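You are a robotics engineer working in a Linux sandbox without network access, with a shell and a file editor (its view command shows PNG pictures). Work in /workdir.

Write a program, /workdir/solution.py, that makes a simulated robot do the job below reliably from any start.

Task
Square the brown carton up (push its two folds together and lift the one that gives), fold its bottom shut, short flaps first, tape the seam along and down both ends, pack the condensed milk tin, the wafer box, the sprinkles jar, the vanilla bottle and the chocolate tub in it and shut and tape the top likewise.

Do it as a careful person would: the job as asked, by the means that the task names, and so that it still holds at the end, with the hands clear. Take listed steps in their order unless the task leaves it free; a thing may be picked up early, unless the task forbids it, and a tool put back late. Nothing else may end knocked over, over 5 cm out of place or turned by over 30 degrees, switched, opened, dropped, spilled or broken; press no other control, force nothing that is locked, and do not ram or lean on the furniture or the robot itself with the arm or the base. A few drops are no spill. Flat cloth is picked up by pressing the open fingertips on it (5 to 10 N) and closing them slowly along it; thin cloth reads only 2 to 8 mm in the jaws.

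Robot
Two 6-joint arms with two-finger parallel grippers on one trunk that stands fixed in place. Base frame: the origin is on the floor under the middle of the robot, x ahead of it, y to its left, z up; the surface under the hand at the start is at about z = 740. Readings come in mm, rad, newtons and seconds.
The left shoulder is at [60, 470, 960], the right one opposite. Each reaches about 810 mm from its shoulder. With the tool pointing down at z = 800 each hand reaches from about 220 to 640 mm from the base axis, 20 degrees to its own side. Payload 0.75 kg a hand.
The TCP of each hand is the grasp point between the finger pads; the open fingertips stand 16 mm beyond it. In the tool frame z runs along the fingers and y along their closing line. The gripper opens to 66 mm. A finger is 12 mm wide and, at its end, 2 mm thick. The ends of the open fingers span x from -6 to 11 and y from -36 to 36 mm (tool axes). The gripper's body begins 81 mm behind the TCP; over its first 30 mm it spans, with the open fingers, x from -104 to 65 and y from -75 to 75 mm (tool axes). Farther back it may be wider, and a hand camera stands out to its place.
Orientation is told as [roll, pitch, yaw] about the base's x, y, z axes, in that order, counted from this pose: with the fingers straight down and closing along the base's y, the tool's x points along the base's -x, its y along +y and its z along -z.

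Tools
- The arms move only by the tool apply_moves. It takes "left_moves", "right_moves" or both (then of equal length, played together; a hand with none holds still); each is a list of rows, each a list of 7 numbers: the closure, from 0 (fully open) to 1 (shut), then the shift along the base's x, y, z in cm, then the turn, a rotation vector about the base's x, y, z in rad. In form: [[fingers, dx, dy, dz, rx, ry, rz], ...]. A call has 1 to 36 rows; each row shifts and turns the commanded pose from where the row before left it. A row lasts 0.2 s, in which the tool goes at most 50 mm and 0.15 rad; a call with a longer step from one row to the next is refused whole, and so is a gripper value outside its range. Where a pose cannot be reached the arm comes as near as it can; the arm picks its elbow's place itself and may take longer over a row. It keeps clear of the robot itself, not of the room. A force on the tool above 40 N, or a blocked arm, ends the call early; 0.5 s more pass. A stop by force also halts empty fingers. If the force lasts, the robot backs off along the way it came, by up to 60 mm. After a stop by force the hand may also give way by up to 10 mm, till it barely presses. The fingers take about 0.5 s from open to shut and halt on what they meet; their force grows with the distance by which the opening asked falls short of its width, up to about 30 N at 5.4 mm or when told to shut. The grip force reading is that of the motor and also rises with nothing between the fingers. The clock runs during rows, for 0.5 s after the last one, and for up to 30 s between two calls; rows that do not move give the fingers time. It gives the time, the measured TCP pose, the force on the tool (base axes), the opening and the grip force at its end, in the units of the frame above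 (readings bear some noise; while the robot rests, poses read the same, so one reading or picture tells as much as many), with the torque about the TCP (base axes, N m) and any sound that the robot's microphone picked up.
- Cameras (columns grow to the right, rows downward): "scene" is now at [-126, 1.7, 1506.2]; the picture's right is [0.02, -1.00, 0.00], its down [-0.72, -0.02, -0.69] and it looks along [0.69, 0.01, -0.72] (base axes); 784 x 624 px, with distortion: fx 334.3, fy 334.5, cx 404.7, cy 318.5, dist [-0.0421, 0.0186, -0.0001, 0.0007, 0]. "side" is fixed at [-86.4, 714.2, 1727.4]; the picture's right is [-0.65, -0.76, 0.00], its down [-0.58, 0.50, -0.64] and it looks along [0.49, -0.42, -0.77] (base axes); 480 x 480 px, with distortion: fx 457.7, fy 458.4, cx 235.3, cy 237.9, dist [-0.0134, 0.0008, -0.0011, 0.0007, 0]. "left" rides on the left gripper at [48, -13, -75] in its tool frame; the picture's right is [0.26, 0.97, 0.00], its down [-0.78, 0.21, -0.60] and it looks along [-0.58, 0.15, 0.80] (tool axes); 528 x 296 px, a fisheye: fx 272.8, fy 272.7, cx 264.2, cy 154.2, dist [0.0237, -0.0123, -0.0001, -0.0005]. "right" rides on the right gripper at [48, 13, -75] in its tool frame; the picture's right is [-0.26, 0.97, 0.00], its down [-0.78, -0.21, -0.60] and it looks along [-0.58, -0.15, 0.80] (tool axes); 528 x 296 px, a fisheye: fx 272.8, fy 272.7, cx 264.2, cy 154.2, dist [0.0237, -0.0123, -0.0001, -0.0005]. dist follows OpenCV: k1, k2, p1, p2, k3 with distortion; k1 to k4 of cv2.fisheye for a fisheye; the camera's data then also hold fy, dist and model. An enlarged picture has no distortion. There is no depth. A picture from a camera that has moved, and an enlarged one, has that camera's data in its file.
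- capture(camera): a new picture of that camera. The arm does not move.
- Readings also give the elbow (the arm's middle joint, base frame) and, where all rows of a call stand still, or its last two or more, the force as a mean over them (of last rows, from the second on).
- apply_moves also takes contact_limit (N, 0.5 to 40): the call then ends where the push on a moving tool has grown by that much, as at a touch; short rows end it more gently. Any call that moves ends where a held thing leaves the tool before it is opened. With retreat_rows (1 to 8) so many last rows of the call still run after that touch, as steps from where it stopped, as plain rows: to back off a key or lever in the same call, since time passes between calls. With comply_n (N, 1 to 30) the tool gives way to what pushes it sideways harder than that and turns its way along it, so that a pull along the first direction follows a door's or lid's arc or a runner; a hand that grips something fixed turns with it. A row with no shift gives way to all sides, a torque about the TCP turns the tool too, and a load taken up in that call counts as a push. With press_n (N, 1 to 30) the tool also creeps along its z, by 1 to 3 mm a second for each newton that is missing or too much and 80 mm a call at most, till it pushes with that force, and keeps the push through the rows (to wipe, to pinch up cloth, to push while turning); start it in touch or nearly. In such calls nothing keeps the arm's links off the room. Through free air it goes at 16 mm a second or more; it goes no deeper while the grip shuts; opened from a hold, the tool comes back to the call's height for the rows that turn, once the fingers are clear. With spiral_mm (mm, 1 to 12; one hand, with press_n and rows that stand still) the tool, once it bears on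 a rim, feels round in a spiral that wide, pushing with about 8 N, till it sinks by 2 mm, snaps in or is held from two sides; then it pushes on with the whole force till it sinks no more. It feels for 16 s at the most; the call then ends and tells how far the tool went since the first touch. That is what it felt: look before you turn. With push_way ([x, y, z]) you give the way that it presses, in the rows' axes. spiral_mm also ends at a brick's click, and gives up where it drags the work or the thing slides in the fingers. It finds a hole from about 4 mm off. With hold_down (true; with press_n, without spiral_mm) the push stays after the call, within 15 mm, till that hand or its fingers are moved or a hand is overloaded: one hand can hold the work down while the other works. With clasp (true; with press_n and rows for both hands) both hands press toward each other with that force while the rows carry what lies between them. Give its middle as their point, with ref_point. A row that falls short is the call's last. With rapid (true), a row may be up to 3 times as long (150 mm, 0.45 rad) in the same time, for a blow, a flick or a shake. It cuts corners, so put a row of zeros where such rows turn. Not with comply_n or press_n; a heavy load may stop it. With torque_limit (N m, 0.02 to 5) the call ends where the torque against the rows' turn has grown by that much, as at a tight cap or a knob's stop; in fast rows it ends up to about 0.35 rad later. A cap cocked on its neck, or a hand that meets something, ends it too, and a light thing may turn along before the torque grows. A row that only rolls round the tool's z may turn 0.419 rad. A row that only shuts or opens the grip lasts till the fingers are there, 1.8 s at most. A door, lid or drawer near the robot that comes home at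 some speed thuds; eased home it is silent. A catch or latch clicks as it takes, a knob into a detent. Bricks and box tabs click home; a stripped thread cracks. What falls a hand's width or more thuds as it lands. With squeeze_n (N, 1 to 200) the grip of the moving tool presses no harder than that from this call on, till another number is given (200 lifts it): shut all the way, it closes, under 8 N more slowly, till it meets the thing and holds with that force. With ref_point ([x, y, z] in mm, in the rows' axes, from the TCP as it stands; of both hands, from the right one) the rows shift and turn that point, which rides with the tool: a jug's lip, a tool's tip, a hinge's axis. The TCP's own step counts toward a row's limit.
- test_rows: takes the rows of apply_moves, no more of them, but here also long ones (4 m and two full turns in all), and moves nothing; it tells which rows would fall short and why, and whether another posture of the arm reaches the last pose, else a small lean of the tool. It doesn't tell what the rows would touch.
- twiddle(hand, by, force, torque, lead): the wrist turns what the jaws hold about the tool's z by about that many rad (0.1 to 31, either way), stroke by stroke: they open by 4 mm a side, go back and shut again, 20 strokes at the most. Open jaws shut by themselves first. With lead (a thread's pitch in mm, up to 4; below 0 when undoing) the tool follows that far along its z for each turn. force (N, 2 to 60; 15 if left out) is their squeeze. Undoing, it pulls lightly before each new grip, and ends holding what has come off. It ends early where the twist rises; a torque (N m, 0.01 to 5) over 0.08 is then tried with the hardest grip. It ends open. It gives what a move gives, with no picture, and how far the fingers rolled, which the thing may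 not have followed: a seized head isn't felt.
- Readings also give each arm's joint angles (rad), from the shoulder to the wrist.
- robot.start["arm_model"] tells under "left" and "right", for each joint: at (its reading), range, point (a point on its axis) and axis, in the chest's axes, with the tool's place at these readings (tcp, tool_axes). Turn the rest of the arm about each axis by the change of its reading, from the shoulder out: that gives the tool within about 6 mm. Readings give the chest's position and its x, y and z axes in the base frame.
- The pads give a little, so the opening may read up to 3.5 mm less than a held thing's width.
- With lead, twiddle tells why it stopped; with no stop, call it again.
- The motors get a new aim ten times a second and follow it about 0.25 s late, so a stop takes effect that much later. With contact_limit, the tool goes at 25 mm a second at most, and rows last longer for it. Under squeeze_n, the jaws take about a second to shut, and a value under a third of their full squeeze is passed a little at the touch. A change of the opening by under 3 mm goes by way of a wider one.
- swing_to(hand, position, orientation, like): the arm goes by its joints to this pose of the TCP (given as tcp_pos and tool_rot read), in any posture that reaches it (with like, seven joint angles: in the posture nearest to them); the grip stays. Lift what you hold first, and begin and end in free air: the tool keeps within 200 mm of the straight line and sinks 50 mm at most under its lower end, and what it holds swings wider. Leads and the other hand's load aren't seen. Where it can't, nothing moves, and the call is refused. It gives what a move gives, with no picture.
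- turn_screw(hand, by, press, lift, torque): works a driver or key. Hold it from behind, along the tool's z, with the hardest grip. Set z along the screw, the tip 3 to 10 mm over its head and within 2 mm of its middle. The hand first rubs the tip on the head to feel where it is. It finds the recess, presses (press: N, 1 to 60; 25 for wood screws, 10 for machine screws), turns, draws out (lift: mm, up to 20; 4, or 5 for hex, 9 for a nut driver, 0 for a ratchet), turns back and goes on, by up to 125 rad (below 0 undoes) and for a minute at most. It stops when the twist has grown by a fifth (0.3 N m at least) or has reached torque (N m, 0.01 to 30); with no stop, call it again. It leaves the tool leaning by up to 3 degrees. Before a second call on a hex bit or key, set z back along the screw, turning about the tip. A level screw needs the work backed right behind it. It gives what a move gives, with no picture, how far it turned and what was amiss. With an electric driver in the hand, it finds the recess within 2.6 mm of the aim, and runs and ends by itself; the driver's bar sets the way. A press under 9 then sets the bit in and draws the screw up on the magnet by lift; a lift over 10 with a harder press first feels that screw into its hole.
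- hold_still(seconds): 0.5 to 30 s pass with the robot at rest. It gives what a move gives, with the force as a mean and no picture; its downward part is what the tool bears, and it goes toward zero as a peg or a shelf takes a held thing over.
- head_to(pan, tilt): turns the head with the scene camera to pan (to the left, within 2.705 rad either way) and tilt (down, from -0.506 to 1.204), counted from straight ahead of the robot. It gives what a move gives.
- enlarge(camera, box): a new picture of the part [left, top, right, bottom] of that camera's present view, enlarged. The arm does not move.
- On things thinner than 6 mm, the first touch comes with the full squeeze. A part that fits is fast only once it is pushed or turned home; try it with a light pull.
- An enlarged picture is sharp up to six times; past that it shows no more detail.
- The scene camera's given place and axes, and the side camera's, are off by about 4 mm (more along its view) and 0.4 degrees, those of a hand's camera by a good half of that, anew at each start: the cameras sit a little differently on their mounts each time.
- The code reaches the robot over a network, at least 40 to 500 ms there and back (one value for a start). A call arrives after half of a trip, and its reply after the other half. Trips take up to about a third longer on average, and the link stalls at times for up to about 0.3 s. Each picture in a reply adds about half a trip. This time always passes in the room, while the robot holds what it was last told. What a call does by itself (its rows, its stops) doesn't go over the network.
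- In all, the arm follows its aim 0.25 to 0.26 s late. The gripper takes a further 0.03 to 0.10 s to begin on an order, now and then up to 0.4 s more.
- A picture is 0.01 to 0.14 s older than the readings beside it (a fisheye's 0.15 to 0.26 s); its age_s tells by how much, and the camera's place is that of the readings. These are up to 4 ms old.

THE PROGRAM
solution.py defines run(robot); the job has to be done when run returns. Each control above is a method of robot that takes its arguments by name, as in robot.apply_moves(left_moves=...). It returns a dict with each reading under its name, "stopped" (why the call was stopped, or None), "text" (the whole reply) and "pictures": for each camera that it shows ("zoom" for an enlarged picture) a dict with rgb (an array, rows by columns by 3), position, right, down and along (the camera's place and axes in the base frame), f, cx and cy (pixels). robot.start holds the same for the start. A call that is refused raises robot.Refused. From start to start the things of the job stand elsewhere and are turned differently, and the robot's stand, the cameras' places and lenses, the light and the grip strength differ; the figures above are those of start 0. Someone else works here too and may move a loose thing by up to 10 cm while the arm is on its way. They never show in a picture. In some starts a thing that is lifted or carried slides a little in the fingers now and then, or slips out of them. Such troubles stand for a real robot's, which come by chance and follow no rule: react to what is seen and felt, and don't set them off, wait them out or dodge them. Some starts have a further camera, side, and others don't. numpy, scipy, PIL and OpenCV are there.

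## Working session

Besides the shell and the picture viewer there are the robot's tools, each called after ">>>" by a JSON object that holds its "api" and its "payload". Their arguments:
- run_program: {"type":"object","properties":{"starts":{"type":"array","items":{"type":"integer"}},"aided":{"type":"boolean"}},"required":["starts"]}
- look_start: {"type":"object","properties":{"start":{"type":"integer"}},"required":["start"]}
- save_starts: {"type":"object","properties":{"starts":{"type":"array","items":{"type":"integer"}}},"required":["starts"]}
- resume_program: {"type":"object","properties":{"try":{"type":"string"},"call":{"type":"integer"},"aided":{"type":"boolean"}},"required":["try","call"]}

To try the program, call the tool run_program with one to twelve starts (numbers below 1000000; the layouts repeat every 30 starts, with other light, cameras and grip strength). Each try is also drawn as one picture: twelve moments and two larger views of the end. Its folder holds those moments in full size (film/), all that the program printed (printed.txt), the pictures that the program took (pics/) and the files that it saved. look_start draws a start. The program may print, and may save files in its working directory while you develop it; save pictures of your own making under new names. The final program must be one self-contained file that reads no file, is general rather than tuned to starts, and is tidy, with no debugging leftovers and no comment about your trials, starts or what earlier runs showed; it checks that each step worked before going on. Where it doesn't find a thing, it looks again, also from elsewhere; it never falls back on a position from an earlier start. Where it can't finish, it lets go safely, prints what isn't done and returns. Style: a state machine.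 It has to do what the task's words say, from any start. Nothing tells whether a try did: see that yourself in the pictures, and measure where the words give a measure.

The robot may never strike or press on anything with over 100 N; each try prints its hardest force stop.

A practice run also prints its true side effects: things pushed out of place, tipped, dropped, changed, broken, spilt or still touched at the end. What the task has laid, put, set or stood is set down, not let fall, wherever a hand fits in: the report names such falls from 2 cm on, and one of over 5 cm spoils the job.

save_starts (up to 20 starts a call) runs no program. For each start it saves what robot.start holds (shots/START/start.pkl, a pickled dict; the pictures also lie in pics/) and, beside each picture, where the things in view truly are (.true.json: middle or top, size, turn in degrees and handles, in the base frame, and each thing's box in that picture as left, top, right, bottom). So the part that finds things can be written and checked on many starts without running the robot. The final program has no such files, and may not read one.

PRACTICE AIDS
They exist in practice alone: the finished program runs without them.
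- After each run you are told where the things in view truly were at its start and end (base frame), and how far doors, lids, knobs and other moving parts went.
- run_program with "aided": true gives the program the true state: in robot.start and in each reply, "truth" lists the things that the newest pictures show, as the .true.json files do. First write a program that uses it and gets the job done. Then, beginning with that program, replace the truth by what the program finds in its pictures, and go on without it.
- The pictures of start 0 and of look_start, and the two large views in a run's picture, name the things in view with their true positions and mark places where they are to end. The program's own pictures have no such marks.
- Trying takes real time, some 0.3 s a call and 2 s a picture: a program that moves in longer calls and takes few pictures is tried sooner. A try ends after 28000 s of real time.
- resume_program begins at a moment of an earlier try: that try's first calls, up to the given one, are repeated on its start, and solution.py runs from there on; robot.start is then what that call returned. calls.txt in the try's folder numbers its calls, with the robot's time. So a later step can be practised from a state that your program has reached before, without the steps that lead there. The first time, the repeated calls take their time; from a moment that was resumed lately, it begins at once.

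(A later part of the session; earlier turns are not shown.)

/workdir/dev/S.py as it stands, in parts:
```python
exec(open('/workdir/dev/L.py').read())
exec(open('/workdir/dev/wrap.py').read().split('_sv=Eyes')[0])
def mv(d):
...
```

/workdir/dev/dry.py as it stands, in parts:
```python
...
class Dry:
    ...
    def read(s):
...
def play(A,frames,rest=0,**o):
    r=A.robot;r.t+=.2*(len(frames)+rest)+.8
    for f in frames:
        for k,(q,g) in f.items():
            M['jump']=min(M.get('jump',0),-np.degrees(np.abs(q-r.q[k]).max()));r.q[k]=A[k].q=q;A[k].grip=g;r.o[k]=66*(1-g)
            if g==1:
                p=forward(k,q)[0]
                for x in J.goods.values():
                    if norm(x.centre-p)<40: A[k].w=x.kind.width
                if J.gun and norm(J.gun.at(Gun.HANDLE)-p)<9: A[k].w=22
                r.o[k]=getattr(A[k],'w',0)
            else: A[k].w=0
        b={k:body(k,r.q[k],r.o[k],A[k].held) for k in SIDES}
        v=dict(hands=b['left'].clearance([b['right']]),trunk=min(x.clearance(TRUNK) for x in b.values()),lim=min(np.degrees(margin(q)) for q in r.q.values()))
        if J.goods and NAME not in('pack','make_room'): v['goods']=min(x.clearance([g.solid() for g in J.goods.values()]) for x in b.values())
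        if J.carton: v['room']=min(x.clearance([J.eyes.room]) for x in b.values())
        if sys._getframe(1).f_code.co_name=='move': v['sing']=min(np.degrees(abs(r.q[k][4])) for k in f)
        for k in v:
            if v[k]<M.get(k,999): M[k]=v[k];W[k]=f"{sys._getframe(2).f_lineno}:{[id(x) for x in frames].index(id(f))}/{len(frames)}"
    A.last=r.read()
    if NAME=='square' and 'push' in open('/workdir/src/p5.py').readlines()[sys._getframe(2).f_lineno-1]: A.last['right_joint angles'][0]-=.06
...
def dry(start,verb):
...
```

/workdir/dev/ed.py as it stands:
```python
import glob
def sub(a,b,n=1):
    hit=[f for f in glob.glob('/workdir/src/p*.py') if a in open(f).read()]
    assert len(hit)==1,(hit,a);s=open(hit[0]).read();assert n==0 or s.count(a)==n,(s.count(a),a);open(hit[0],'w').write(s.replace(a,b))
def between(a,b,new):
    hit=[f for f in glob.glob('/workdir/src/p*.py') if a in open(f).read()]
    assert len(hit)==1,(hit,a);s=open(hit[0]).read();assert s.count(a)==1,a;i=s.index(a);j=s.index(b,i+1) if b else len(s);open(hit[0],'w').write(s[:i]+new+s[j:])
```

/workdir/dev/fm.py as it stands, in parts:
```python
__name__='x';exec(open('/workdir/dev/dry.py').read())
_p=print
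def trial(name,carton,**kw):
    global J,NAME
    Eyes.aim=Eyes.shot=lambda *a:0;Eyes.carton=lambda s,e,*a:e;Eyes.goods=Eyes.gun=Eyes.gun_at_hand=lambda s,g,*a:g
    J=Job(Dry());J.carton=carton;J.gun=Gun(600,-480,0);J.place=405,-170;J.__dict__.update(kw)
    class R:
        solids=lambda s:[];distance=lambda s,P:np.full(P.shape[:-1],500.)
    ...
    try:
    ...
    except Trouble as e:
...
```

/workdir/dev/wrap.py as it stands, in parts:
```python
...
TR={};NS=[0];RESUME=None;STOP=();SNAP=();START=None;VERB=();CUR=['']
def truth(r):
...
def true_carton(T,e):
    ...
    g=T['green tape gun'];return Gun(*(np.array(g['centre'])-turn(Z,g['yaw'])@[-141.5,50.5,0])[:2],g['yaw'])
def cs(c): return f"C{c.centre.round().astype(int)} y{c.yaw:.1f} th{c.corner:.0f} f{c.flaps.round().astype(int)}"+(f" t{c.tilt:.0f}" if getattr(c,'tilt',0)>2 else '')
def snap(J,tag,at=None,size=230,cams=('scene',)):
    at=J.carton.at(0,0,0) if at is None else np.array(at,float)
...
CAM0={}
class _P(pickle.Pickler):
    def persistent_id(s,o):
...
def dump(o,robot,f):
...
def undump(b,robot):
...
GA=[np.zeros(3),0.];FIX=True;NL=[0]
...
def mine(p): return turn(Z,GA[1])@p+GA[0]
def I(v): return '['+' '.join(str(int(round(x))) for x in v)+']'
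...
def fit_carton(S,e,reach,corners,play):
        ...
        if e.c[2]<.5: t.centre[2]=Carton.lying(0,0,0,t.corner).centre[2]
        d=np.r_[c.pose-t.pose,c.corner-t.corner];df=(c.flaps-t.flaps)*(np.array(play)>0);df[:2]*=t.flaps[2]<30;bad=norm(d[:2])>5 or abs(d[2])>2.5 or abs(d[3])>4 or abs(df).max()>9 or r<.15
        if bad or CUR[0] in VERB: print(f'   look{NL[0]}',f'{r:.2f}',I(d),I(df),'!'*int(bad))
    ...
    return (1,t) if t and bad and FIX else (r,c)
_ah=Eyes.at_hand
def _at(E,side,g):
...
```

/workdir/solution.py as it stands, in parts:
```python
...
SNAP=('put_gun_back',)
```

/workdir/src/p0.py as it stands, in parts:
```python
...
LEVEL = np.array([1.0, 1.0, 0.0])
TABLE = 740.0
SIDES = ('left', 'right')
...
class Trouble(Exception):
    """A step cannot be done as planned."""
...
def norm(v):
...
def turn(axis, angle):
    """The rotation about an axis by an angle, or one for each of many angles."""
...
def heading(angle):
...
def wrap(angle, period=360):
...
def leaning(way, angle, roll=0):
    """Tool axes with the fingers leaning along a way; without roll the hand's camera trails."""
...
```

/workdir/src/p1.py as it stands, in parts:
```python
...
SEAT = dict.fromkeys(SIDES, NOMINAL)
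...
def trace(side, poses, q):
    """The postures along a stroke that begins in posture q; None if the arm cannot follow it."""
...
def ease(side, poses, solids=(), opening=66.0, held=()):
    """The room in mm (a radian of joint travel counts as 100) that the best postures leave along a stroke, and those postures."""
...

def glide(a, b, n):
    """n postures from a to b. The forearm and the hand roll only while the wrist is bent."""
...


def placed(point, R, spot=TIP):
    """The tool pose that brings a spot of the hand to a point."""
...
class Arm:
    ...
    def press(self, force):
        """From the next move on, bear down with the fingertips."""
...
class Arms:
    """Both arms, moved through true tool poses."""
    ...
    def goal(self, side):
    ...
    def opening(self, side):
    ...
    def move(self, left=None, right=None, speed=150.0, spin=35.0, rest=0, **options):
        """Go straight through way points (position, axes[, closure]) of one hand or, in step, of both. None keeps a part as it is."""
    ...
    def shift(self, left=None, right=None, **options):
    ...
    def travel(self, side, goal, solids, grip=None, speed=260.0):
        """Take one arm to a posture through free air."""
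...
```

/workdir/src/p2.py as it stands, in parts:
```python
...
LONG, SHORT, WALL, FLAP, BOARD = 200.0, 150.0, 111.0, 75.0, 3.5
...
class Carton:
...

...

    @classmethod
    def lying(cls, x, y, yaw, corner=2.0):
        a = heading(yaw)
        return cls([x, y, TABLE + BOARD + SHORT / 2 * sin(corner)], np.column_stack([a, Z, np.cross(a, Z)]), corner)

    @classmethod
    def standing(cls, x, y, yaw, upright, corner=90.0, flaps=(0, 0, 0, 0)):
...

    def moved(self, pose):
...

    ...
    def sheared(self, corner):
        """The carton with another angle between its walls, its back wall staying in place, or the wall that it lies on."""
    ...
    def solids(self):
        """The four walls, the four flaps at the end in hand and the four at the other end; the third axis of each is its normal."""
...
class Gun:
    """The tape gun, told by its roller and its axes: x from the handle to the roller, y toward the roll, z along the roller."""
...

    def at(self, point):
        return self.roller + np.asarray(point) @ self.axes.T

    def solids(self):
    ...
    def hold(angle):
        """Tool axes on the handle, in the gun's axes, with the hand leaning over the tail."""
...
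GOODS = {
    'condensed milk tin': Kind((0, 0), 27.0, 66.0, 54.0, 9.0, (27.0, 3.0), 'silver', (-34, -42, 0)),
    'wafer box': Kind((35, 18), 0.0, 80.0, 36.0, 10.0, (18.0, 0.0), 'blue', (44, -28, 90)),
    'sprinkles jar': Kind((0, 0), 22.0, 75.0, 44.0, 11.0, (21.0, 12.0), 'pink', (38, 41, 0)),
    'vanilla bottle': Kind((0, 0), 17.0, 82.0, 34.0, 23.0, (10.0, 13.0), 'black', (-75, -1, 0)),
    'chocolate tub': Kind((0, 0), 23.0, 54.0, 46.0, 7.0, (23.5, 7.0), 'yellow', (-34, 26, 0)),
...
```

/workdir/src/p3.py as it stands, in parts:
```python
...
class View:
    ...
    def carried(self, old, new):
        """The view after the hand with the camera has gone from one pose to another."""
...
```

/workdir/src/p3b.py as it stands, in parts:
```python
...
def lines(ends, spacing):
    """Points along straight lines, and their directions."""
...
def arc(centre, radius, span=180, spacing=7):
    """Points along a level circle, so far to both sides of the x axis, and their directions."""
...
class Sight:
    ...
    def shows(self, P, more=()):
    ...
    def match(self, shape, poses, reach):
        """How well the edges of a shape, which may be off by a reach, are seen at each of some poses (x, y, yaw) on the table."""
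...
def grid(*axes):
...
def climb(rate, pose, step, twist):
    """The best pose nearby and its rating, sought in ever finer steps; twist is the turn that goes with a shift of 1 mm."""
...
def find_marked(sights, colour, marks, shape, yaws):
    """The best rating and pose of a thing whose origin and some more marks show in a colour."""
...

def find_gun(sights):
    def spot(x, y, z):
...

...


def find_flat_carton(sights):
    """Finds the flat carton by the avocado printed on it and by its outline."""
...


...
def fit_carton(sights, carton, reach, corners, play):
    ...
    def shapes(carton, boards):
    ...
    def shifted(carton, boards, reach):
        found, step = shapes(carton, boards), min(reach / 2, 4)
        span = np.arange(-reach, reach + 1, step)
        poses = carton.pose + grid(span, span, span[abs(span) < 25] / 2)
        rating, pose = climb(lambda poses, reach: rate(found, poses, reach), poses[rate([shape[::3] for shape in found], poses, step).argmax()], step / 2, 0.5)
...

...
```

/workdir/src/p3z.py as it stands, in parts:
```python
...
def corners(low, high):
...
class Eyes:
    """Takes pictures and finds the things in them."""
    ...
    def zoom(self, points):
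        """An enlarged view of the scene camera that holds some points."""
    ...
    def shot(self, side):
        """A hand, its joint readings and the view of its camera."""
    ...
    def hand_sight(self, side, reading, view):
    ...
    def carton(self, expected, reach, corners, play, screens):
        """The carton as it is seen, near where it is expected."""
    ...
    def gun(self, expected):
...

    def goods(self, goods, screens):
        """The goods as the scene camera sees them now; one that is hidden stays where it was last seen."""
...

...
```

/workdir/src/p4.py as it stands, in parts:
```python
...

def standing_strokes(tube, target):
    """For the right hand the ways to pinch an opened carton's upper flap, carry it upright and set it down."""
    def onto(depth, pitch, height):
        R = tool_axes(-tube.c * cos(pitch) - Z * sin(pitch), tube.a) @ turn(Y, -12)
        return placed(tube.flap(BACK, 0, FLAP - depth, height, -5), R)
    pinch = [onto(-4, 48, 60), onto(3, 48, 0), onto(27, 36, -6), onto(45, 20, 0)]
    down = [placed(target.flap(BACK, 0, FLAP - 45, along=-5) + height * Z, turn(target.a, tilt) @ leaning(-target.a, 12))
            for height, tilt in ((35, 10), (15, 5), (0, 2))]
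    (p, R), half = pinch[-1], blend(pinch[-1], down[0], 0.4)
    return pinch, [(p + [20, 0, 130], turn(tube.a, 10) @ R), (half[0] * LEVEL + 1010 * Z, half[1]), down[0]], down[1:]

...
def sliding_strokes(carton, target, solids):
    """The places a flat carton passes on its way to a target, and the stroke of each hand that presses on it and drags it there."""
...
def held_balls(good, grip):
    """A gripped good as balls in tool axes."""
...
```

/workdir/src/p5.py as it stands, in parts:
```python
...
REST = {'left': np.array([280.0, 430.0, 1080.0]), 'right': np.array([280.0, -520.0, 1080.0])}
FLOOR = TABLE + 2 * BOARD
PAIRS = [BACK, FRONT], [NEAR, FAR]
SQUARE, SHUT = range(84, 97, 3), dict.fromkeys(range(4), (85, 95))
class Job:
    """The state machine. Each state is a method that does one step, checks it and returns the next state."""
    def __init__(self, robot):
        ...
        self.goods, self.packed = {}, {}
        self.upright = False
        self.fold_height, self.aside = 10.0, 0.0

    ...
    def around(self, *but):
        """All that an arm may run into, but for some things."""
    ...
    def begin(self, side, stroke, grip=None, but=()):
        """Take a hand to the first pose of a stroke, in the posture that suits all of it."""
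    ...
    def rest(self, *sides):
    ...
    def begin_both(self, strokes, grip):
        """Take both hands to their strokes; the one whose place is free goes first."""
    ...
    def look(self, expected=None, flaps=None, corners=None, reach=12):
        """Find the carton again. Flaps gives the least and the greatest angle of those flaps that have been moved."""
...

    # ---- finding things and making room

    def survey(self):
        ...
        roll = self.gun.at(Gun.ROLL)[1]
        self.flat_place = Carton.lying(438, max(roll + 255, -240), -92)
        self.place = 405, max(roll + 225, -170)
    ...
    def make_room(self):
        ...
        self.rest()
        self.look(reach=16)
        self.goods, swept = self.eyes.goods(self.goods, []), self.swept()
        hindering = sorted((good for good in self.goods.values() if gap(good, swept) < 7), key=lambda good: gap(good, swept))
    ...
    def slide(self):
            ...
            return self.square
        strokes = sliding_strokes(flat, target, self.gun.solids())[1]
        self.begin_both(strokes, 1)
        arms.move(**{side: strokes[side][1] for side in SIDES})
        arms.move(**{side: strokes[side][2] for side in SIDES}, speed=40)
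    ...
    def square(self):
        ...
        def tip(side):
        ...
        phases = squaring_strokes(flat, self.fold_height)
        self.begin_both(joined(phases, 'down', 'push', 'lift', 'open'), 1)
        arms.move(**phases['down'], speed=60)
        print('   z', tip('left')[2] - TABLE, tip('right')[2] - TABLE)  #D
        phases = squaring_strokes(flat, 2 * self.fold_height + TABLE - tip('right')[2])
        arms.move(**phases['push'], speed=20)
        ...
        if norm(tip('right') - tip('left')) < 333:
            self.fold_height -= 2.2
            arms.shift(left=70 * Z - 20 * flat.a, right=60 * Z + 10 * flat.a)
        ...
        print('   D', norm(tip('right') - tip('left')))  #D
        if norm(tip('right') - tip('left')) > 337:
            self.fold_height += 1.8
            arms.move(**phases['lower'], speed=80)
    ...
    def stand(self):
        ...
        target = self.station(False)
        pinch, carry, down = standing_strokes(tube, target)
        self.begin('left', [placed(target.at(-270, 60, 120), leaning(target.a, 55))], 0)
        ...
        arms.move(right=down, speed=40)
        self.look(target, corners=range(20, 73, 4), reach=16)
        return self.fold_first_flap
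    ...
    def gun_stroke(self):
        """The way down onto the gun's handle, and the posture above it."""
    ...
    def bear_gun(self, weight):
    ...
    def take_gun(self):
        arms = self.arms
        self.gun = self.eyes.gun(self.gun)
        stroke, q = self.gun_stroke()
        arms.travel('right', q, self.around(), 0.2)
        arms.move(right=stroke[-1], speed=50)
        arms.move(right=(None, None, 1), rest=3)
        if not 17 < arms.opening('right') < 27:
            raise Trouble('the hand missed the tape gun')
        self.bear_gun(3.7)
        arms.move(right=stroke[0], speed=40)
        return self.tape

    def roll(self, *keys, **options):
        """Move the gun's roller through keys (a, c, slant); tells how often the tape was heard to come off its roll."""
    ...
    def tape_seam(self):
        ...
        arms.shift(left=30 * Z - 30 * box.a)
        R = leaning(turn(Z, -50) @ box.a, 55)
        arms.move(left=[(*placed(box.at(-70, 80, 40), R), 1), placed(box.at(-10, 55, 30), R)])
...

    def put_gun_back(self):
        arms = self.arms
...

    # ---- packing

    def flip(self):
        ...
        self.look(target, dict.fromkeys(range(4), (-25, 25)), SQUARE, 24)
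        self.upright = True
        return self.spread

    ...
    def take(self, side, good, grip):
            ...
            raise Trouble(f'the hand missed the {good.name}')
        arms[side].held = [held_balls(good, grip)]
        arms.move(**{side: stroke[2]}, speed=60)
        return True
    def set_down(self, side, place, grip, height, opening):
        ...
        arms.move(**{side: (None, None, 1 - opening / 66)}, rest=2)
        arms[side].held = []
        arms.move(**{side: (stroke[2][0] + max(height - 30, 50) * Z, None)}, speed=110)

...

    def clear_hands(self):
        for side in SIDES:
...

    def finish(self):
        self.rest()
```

```bash
cd /workdir; cat > /tmp/e.py <<'E'
exec(open('/workdir/dev/ed.py').read())
between("def find_gun(sights):","def find_flat_carton",'''def gun_shape():
    """The edges of the lying tape gun, counted from the middle of its roll."""
    hub, tail = 54 * Z, [((-295, 25, z), (-295, 43, z)) for z in (15, 44)]
    handle = np.array([((-288, y, z), (-172, y, z)) for y, z in ((24, 44), (45, 17))] + tail) - Gun.ROLL
    return np.vstack([arc(hub, Gun.ROLL_RADIUS), arc(hub, 38), arc(56 * Z - Gun.ROLL, 12, spacing=4), lines(handle, 7)])


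def find_gun(sights):
    rating, pose = find_marked(sights, 'green', 54 * Z + 26 * heading(np.arange(0, 360, 45)), gun_shape(), range(-60, 61, 3))
    return rating, rating and Gun.by_roll(pose)


''')
sub('''    def at(self, point):
        return self.roller''','''    @classmethod
    def by_roll(cls, pose):
        return cls(*(pose - turn(Z, pose[2]) @ cls.ROLL)[:2], pose[2])

    def at(self, point):
        return self.roller''')
sub('''    def goods(self, goods, screens):''','''    def gun_at_hand(self, gun):
        """The tape gun as the camera of the right hand above its handle sees it, or None."""
        sight, shape, foot = self.hand_sight(*self.shot('right')), gun_shape(), gun.at(Gun.ROLL) - Gun.HALF_WIDTH * Z
        shape = shape[sight.shows(foot + shape[:, 0] @ gun.axes.T)]
        rating, pose = climb(lambda poses, reach: sight.match(shape, poses, reach), np.r_[foot[:2], gun.yaw], 2, 0.4)
        print('   gun', round(rating, 2), pose - np.r_[foot[:2], gun.yaw])  #D
        return gun if rating > 0.2 else None

    def goods(self, goods, screens):''')
sub('''        found, step = shapes(carton, boards), min(reach / 2, 4)
        span = np.arange(-reach, reach + 1, step)
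        poses = carton.pose + grid(span, span, span[abs(span) < 25] / 2)''','''        found, step = shapes(carton, boards), min(reach / 2, 4) if reach < 50 else 6
        span = np.arange(-reach, reach + 1, step)
        poses = carton.pose + grid(span, span, span[abs(span) < 8 * step] / 2)''')
sub('''def glide(a, b, n):''','''def easiest(side, strokes):
    """The first of some strokes that leaves an arm room enough, or else the one that leaves the most."""
    return max(strokes, key=lambda stroke: min(ease(side, stroke)[0], 10))


def glide(a, b, n):''')
sub("def standing_strokes(tube, target):","def standing_strokes(tube, target, swivel):")
sub("tube.a) @ turn(Y, -12)","tube.a) @ turn(Y, -swivel)")
sub("@ leaning(-target.a, 12))","@ leaning(-target.a, swivel))")
sub('''    return pinch, [(p + [20, 0, 130], turn(tube.a, 10) @ R), (half[0] * LEVEL + 1010 * Z, half[1]), down[0]], down[1:]''',
'''    return pinch + [(p + [20, 0, 130], turn(tube.a, 10) @ R), (half[0] * LEVEL + 1010 * Z, half[1])] + down''')
sub("def standing_strokes(tube, target, swivel):\n    \"\"\"For the right hand the ways","def standing_stroke(tube, target, swivel):\n    \"\"\"For the right hand the way")
between("        pinch, carry, down = standing_strokes","        self.look(target, corners=range(20",'''        target = target.moved(target.pose + [-14, 3, 0])
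        stroke = easiest('right', [standing_stroke(tube, target, swivel) for swivel in (12, 16, 8, 20, 4)])
        self.begin('left', [placed(target.at(-270, 60, 120), leaning(target.a, 55))], 0)
        self.begin('right', stroke, 0)
        arms.move(right=stroke[1:4], speed=80)
        arms.move(right=(stroke[3][0] + 10 * Z, None, 1), rest=2)
        if not 1 < arms.opening('right') < 7:
            raise Trouble('the hand missed the flap')
        arms.move(right=stroke[4:7], rest=2)
        arms.move(right=stroke[7:], speed=40)
''')
sub("-240), -92)","-240), -94)")
sub("= 10.0, 0.0","= 9.0, 0.0")
sub("        if norm(tip('right') - tip('left')) > 337:\n            self.fold_height += 1.8","        if self.look(flat.sheared(40), corners=(2, 30, 35, 40, 45)).corner < 20:\n            self.fold_height += 1.3")
sub("self.fold_height -= 2.2","self.fold_height -= 1.8")
sub("        strokes = sliding_strokes(flat, target, self.gun.solids())[1]\n        self.begin_both(strokes, 1)\n",
"""        beyond = target.moved(target.pose + np.clip(target.pose - flat.pose, -3, 3))
        strokes = sliding_strokes(flat, beyond, self.gun.solids())[1]
        self.begin_both(strokes, 1)
        if self.was_moved():
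            return self.make_room
""")
sub("'lift', 'open'), 1)\n        arms.move(**phases['down']","'lift', 'open'), 1)\n        if self.was_moved():\n            return self.make_room\n        arms.move(**phases['down']")
sub("    # ---- finding things and making room",'''    def was_moved(self):
        """Tells whether the carton lies elsewhere than it did."""
        before = self.carton
        return norm(self.look(reach=WIDE).centre - before.centre) > 6

    # ---- finding things and making room''')
sub("FLOOR = TABLE + 2 * BOARD","FLOOR = TABLE + 2 * BOARD\nWIDE = 108")
sub("        self.look(reach=16)\n        self.goods, swept","        self.look(reach=WIDE)\n        self.gun = self.eyes.gun(self.gun)\n        self.goods, swept")
sub("R = leaning(turn(Z, -50) @ box.a, 55)","R = leaning(turn(Z, -51) @ box.a, 63)")
sub('''        self.gun = self.eyes.gun(self.gun)
        stroke, q = self.gun_stroke()
        arms.travel('right', q, self.around(), 0.2)
''','''        stroke, q = self.gun_stroke()
        arms.travel('right', q, self.around(), 0.2)
        if not self.eyes.gun_at_hand(self.gun):
            raise Trouble('the tape gun is not where it was')
''')
sub("        self.bear_gun(3.7)\n        return self.put_gun_back","        self.bear_gun(3.7)\n        self.taped = True\n        return self.put_gun_back")
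sub("self.upright = False","self.upright = self.taped = False\n        self.carried = None")
sub("        self.upright = True\n","        self.upright, self.taped = True, False\n")
between("    def put_gun_back(self):","    # ---- packing",'''    def lay_gun_down(self):
        arms = self.arms
        stroke, q = self.gun_stroke()
        arms.travel('right', q, self.around(self.gun))
        arms.move(right=stroke[1], speed=40)
        self.bear_gun(0)
        arms.move(right=stroke[2])
        arms.move(right=(None, None, 0.2), rest=2)
        arms.move(right=stroke[0])

    def put_gun_back(self):
        self.lay_gun_down()
        self.look(flaps=SHUT, reach=24)
        return self.finish if self.upright else self.flip

''')
sub("        arms[side].held = [held_balls(good, grip)]\n","        arms[side].held, self.carried = [held_balls(good, grip)], (good, grip)\n")
sub("        arms[side].held = []\n        arms.move(**{side: (stroke[2][0]","        arms[side].held, self.carried = [], None\n        arms.move(**{side: (stroke[2][0]")
between("    def clear_hands(self):",None,'''    def finish(self):
        self.rest()

    # ---- after a mishap

    def back_off(self, side):
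        """Draw a hand back from what it may be touching."""
        p, R = self.arms.goal(side)
        for way in (50 * Z - 25 * R[:, 2], 40 * Z, -30 * R[:, 2]):
            if p[2] < TABLE + 300 and trace(side, [(p, R), (p + way, R)], self.arms[side].q) is not None:
                return self.arms.shift(**{side: way}, speed=60)

    def let_go(self):
        """Put back what the hands still hold, and take both out of the way."""
        arms = self.arms
        for side in SIDES:
            arms[side].press(0)
            if arms.opening(side) < 8 and (arms[side].held or arms.opening(side) > 1):
                arms[side].held = []
                arms.move(**{side: (None, None, 0.6)}, rest=2)
            self.back_off(side)
            if arms[side].held and self.carried:
                self.set_down(side, *self.carried, 20, self.carried[1].opening)
            elif arms[side].held:
                self.bear_gun(3.7)
                self.lay_gun_down()
        self.carried = None
        self.rest()

    def recover(self):
        """Let go, find the carton and the tape gun again, and go on with the step that the carton's shape calls for."""
        self.let_go()
        self.gun = self.eyes.gun(self.gun)
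        if self.carton.c[2] < 0.5:
            return self.stand if self.look(corners=range(2, 71, 6), reach=WIDE).corner > 25 else self.make_room
        if self.taped:
            self.look(flaps=SHUT, reach=WIDE)
            return self.finish if self.upright else self.flip
        box = self.look(flaps=dict.fromkeys(range(4), (-90, 100)), reach=WIDE)
        if self.upright and self.goods:
            return self.spread
        return self.take_gun if min(box.flaps[2:]) > 30 else self.raise_flaps
''')
s=open('/workdir/dev/wrap.py').read()
i=s.index("def snap");j=s.index("class _P")
s=s[:i]+'''def snap(J,tag,at=None,size=200):
    at=J.carton.centre if at is None else np.array(at,float)
    Image.fromarray(J.eyes.zoom(corners(at-[size,size,50],at+[size,size,120])).rgb).save(f'a{NS[0]:02d}_{tag}.jpg',quality=90);NS[0]+=1
'''+s[j:]
s=s.replace("abs(d[2])>2.5","abs(d[2])>3")
i=s.index("_ah=Eyes")
s=s[:i]+'''def log(*a): print(*a,file=open('log.txt','a'))
_hs=Eyes.hand_sight
def _hs2(E,side,reading,view):
    s=_hs(E,side,reading,view)
    if CUR[0]!='survey':
        J=CUR[1];dump((s.view,s.screens,side,E.arms.pose(side),E.arms.opening(side),dict(TR),CUR[0],J.carton,J.gun,J.goods,J.packed,J.carried,GA,sys._getframe(2).f_code.co_name),E.robot,f'hand{NH[0]:02d}.pkl');NH[0]+=1
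    return s
Eyes.hand_sight=_hs2;NH=[0];import sys
_ah=Eyes.at_hand
def _at(E,side,g,*a):
    s=_ah(E,side,g,*a);T=truth(E.arms.last)
    if g.name in TR and (not s or norm(s.centre-mine(TR[g.name]['centre']))>3): print('   at_hand',NH[0]-1,s and I(s.centre-mine(TR[g.name]['centre'])),I(g.centre-mine(TR[g.name]['centre'])))
    return s
Eyes.at_hand=_at
def things(J,T):
    o=[];A=J.arms
    for n in GOODS:
        g={**J.goods,**J.packed}.get(n)
        if n in T and g:
            c=mine(T[n]['centre']);side=[s for s in SIDES if A[s].held]
            if J.carried and J.carried[0].name==n and side:
                p,R=A.pose(side[0]);o.append(f"{n.split()[-1]}@{I((c-p)@R+J.carried[1].point@J.carried[1].axes)}t{T[n]['tilt']:.0f}")
            elif norm(c-g.centre)>4 or T[n]['tilt']>4: o.append(f"{n.split()[-1]}{I(c-g.centre)}t{T[n]['tilt']:.0f}")
    g=T.get('green tape gun')
    if g and J.gun:
        if A['right'].held and not J.carried:
            p,R=A.pose('right');o.append('gun@'+I(Gun.hold(52)@((mine(g['centre'])-p)@R)+Gun.HANDLE-[-141.5,50.5,0]))
        elif norm(mine(g['centre'])-J.gun.at([-141.5,50.5,0]))>6: o.append('gun'+I(mine(g['centre'])-J.gun.at([-141.5,50.5,0]))+f"t{g['tilt']:.0f}")
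    return o
_play=Arms.play
def _lp(A,frames,*a,**k):
    try: _play(A,frames,*a,**k)
    finally:
        T=truth(A.last);J=CUR[1]
        if J.carton:
            s=cs(true_carton(T,J.carton)) if T and CUR[0] not in('make_room',) else ''
            log(f"{A.last['clock']:.0f}",CUR[0],*[f"{x[0]}:e{I(A.pose(x)[0]-A.goal(x)[0])} o{A.opening(x):.0f}" for x in frames[0]],s,*things(J,T),*[l[l.index('heard')+6:][:40] for l in A.last['text'].split('\\n') if 'heard' in l and 'rip' not in l])
Arms.play=_lp
def run(robot):
    if RESUME:
        import zlib
        J,name,se,GA[:]=undump(zlib.decompress(base64.b64decode(RESUME)),robot);SEAT.update(se);J.arms.last=robot.start;state=getattr(J,START or name)
    else: J=Job(robot);state=J.survey
    CUR[1:]=[J];truth(robot.start);n=0;seen={};bad=0
    try:
        while state:
            name=CUR[0]=state.__name__;last=J.arms.last;t=last['clock'];seen[name]=seen.get(name,0)+1
            J.arms.last=None;dump((J,name,SEAT,GA),robot,f'm{n:02d}_{name}_{t:.1f}.pkl');J.arms.last=last
            if (name in STOP and n) or seen[name]>(18 if name=='pack' else 9 if name in('make_room','slide','spread') else 5): break
            t0=time.process_time()
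            try: state=state()
            except Trouble as e:
                bad+=1
                if bad>4: raise
                print('   TROUBLE',name,str(e)[:100],*things(J,truth(J.arms.last)));snap(J,'trouble');state=J.recover
            T=truth(J.arms.last)
            print(n,name,f"t{J.arms.last['clock']:.0f}",cs(true_carton(T,J.carton)) if T and name not in('make_room','take_gun') else '',*things(J,T));n+=1
            if name in SNAP: snap(J,name)
    except Exception:
        print('FAIL',CUR[0],traceback.format_exc()[-330:]);snap(J,'fail')
    print(' '*2500)
'''
s=s.replace('''f"C{c.centre.round().astype(int)} y{c.yaw:.1f} th{c.corner:.0f} f{c.flaps.round().astype(int)}"''','''f"C{I(c.centre)} y{c.yaw:.0f} th{c.corner:.0f} f{I(c.flaps)}"''')
open('/workdir/dev/wrap.py','w').write(s)
s=open('/workdir/dev/dry.py').read()
s=s.replace("Eyes.goods=Eyes.gun=","Eyes.goods=Eyes.gun_at_hand=Eyes.gun=");open('/workdir/dev/dry.py','w').write(s)
E
python3 /tmp/e.py; python3 dev/fm.py stand |tail -5 > /tmp/a & python3 dev/dry.py 1 4 > /tmp/b; wait; cat /tmp/a /tmp/b
```

```text
-92 460  !207  !207  !207  !207  !207  !207  !207  !207
-86 430  !207  !207  !207  !207  !207  !207  !207  !207
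-86 440  !207  !207  !207  !207  !207  !207  !207  !207
-86 450  !207  !207  !207  !207  !207  !207  !207  !207
-86 460  !207  !207  !207  !207  !207  !207  !207  !207
1 l-jar0 l-tin0 FAIL stand the hand missed the flap t136 cpu2
4 l-jar0 l-box5 FAIL stand the hand missed the flap t144 cpu2
```

```bash
cd /workdir; sed -i "s/r.o\[k\]=getattr(A\[k\],'w',0)/r.o[k]=getattr(A[k],'w',0) or 2.5*(NAME=='stand')/" dev/dry.py; python3 dev/fm.py stand |tail -8 > /tmp/a & python3 dev/dry.py 1 4 > /tmp/b; wait; cat /tmp/a /tmp/b; dev/mk "SNAP=('put_gun_back','raise_flaps')"
```

```text
-92 430    22    23    23    23    23    23    23    23
-92 440    23    23    23    23    23    23    23    23
-92 450    22    23    23    23    23    23    23    23
-92 460    23    23    23    23    23    23    23    23
-86 430    16    19    22    23    23    23    23    23
-86 440    17    20    23    23    23    23    23    23
-86 450    18    21    23    23    23    23    23    23
-86 460    21    22    23    23    23    23    23    23
1 l-jar0 l-tin0 flip(trunk2) | l-tin0 r-tin10 l-box15 r-box0 l-jar0 r-jar10 l-bottle0 r-bottle10 l-tub15 r-tub0 t720 cpu19
4 l-jar0 l-box5 take_gun(room-4) put_gun_back(room-4) flip(trunk2) | r-jar10 l-tin40 r-tin5 l-box0 r-box5 l-bottle0 r-bottle10 l-tub40 r-tub0 take_gun(room-4) put_gun_back(room-4) t709 cpu23
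```

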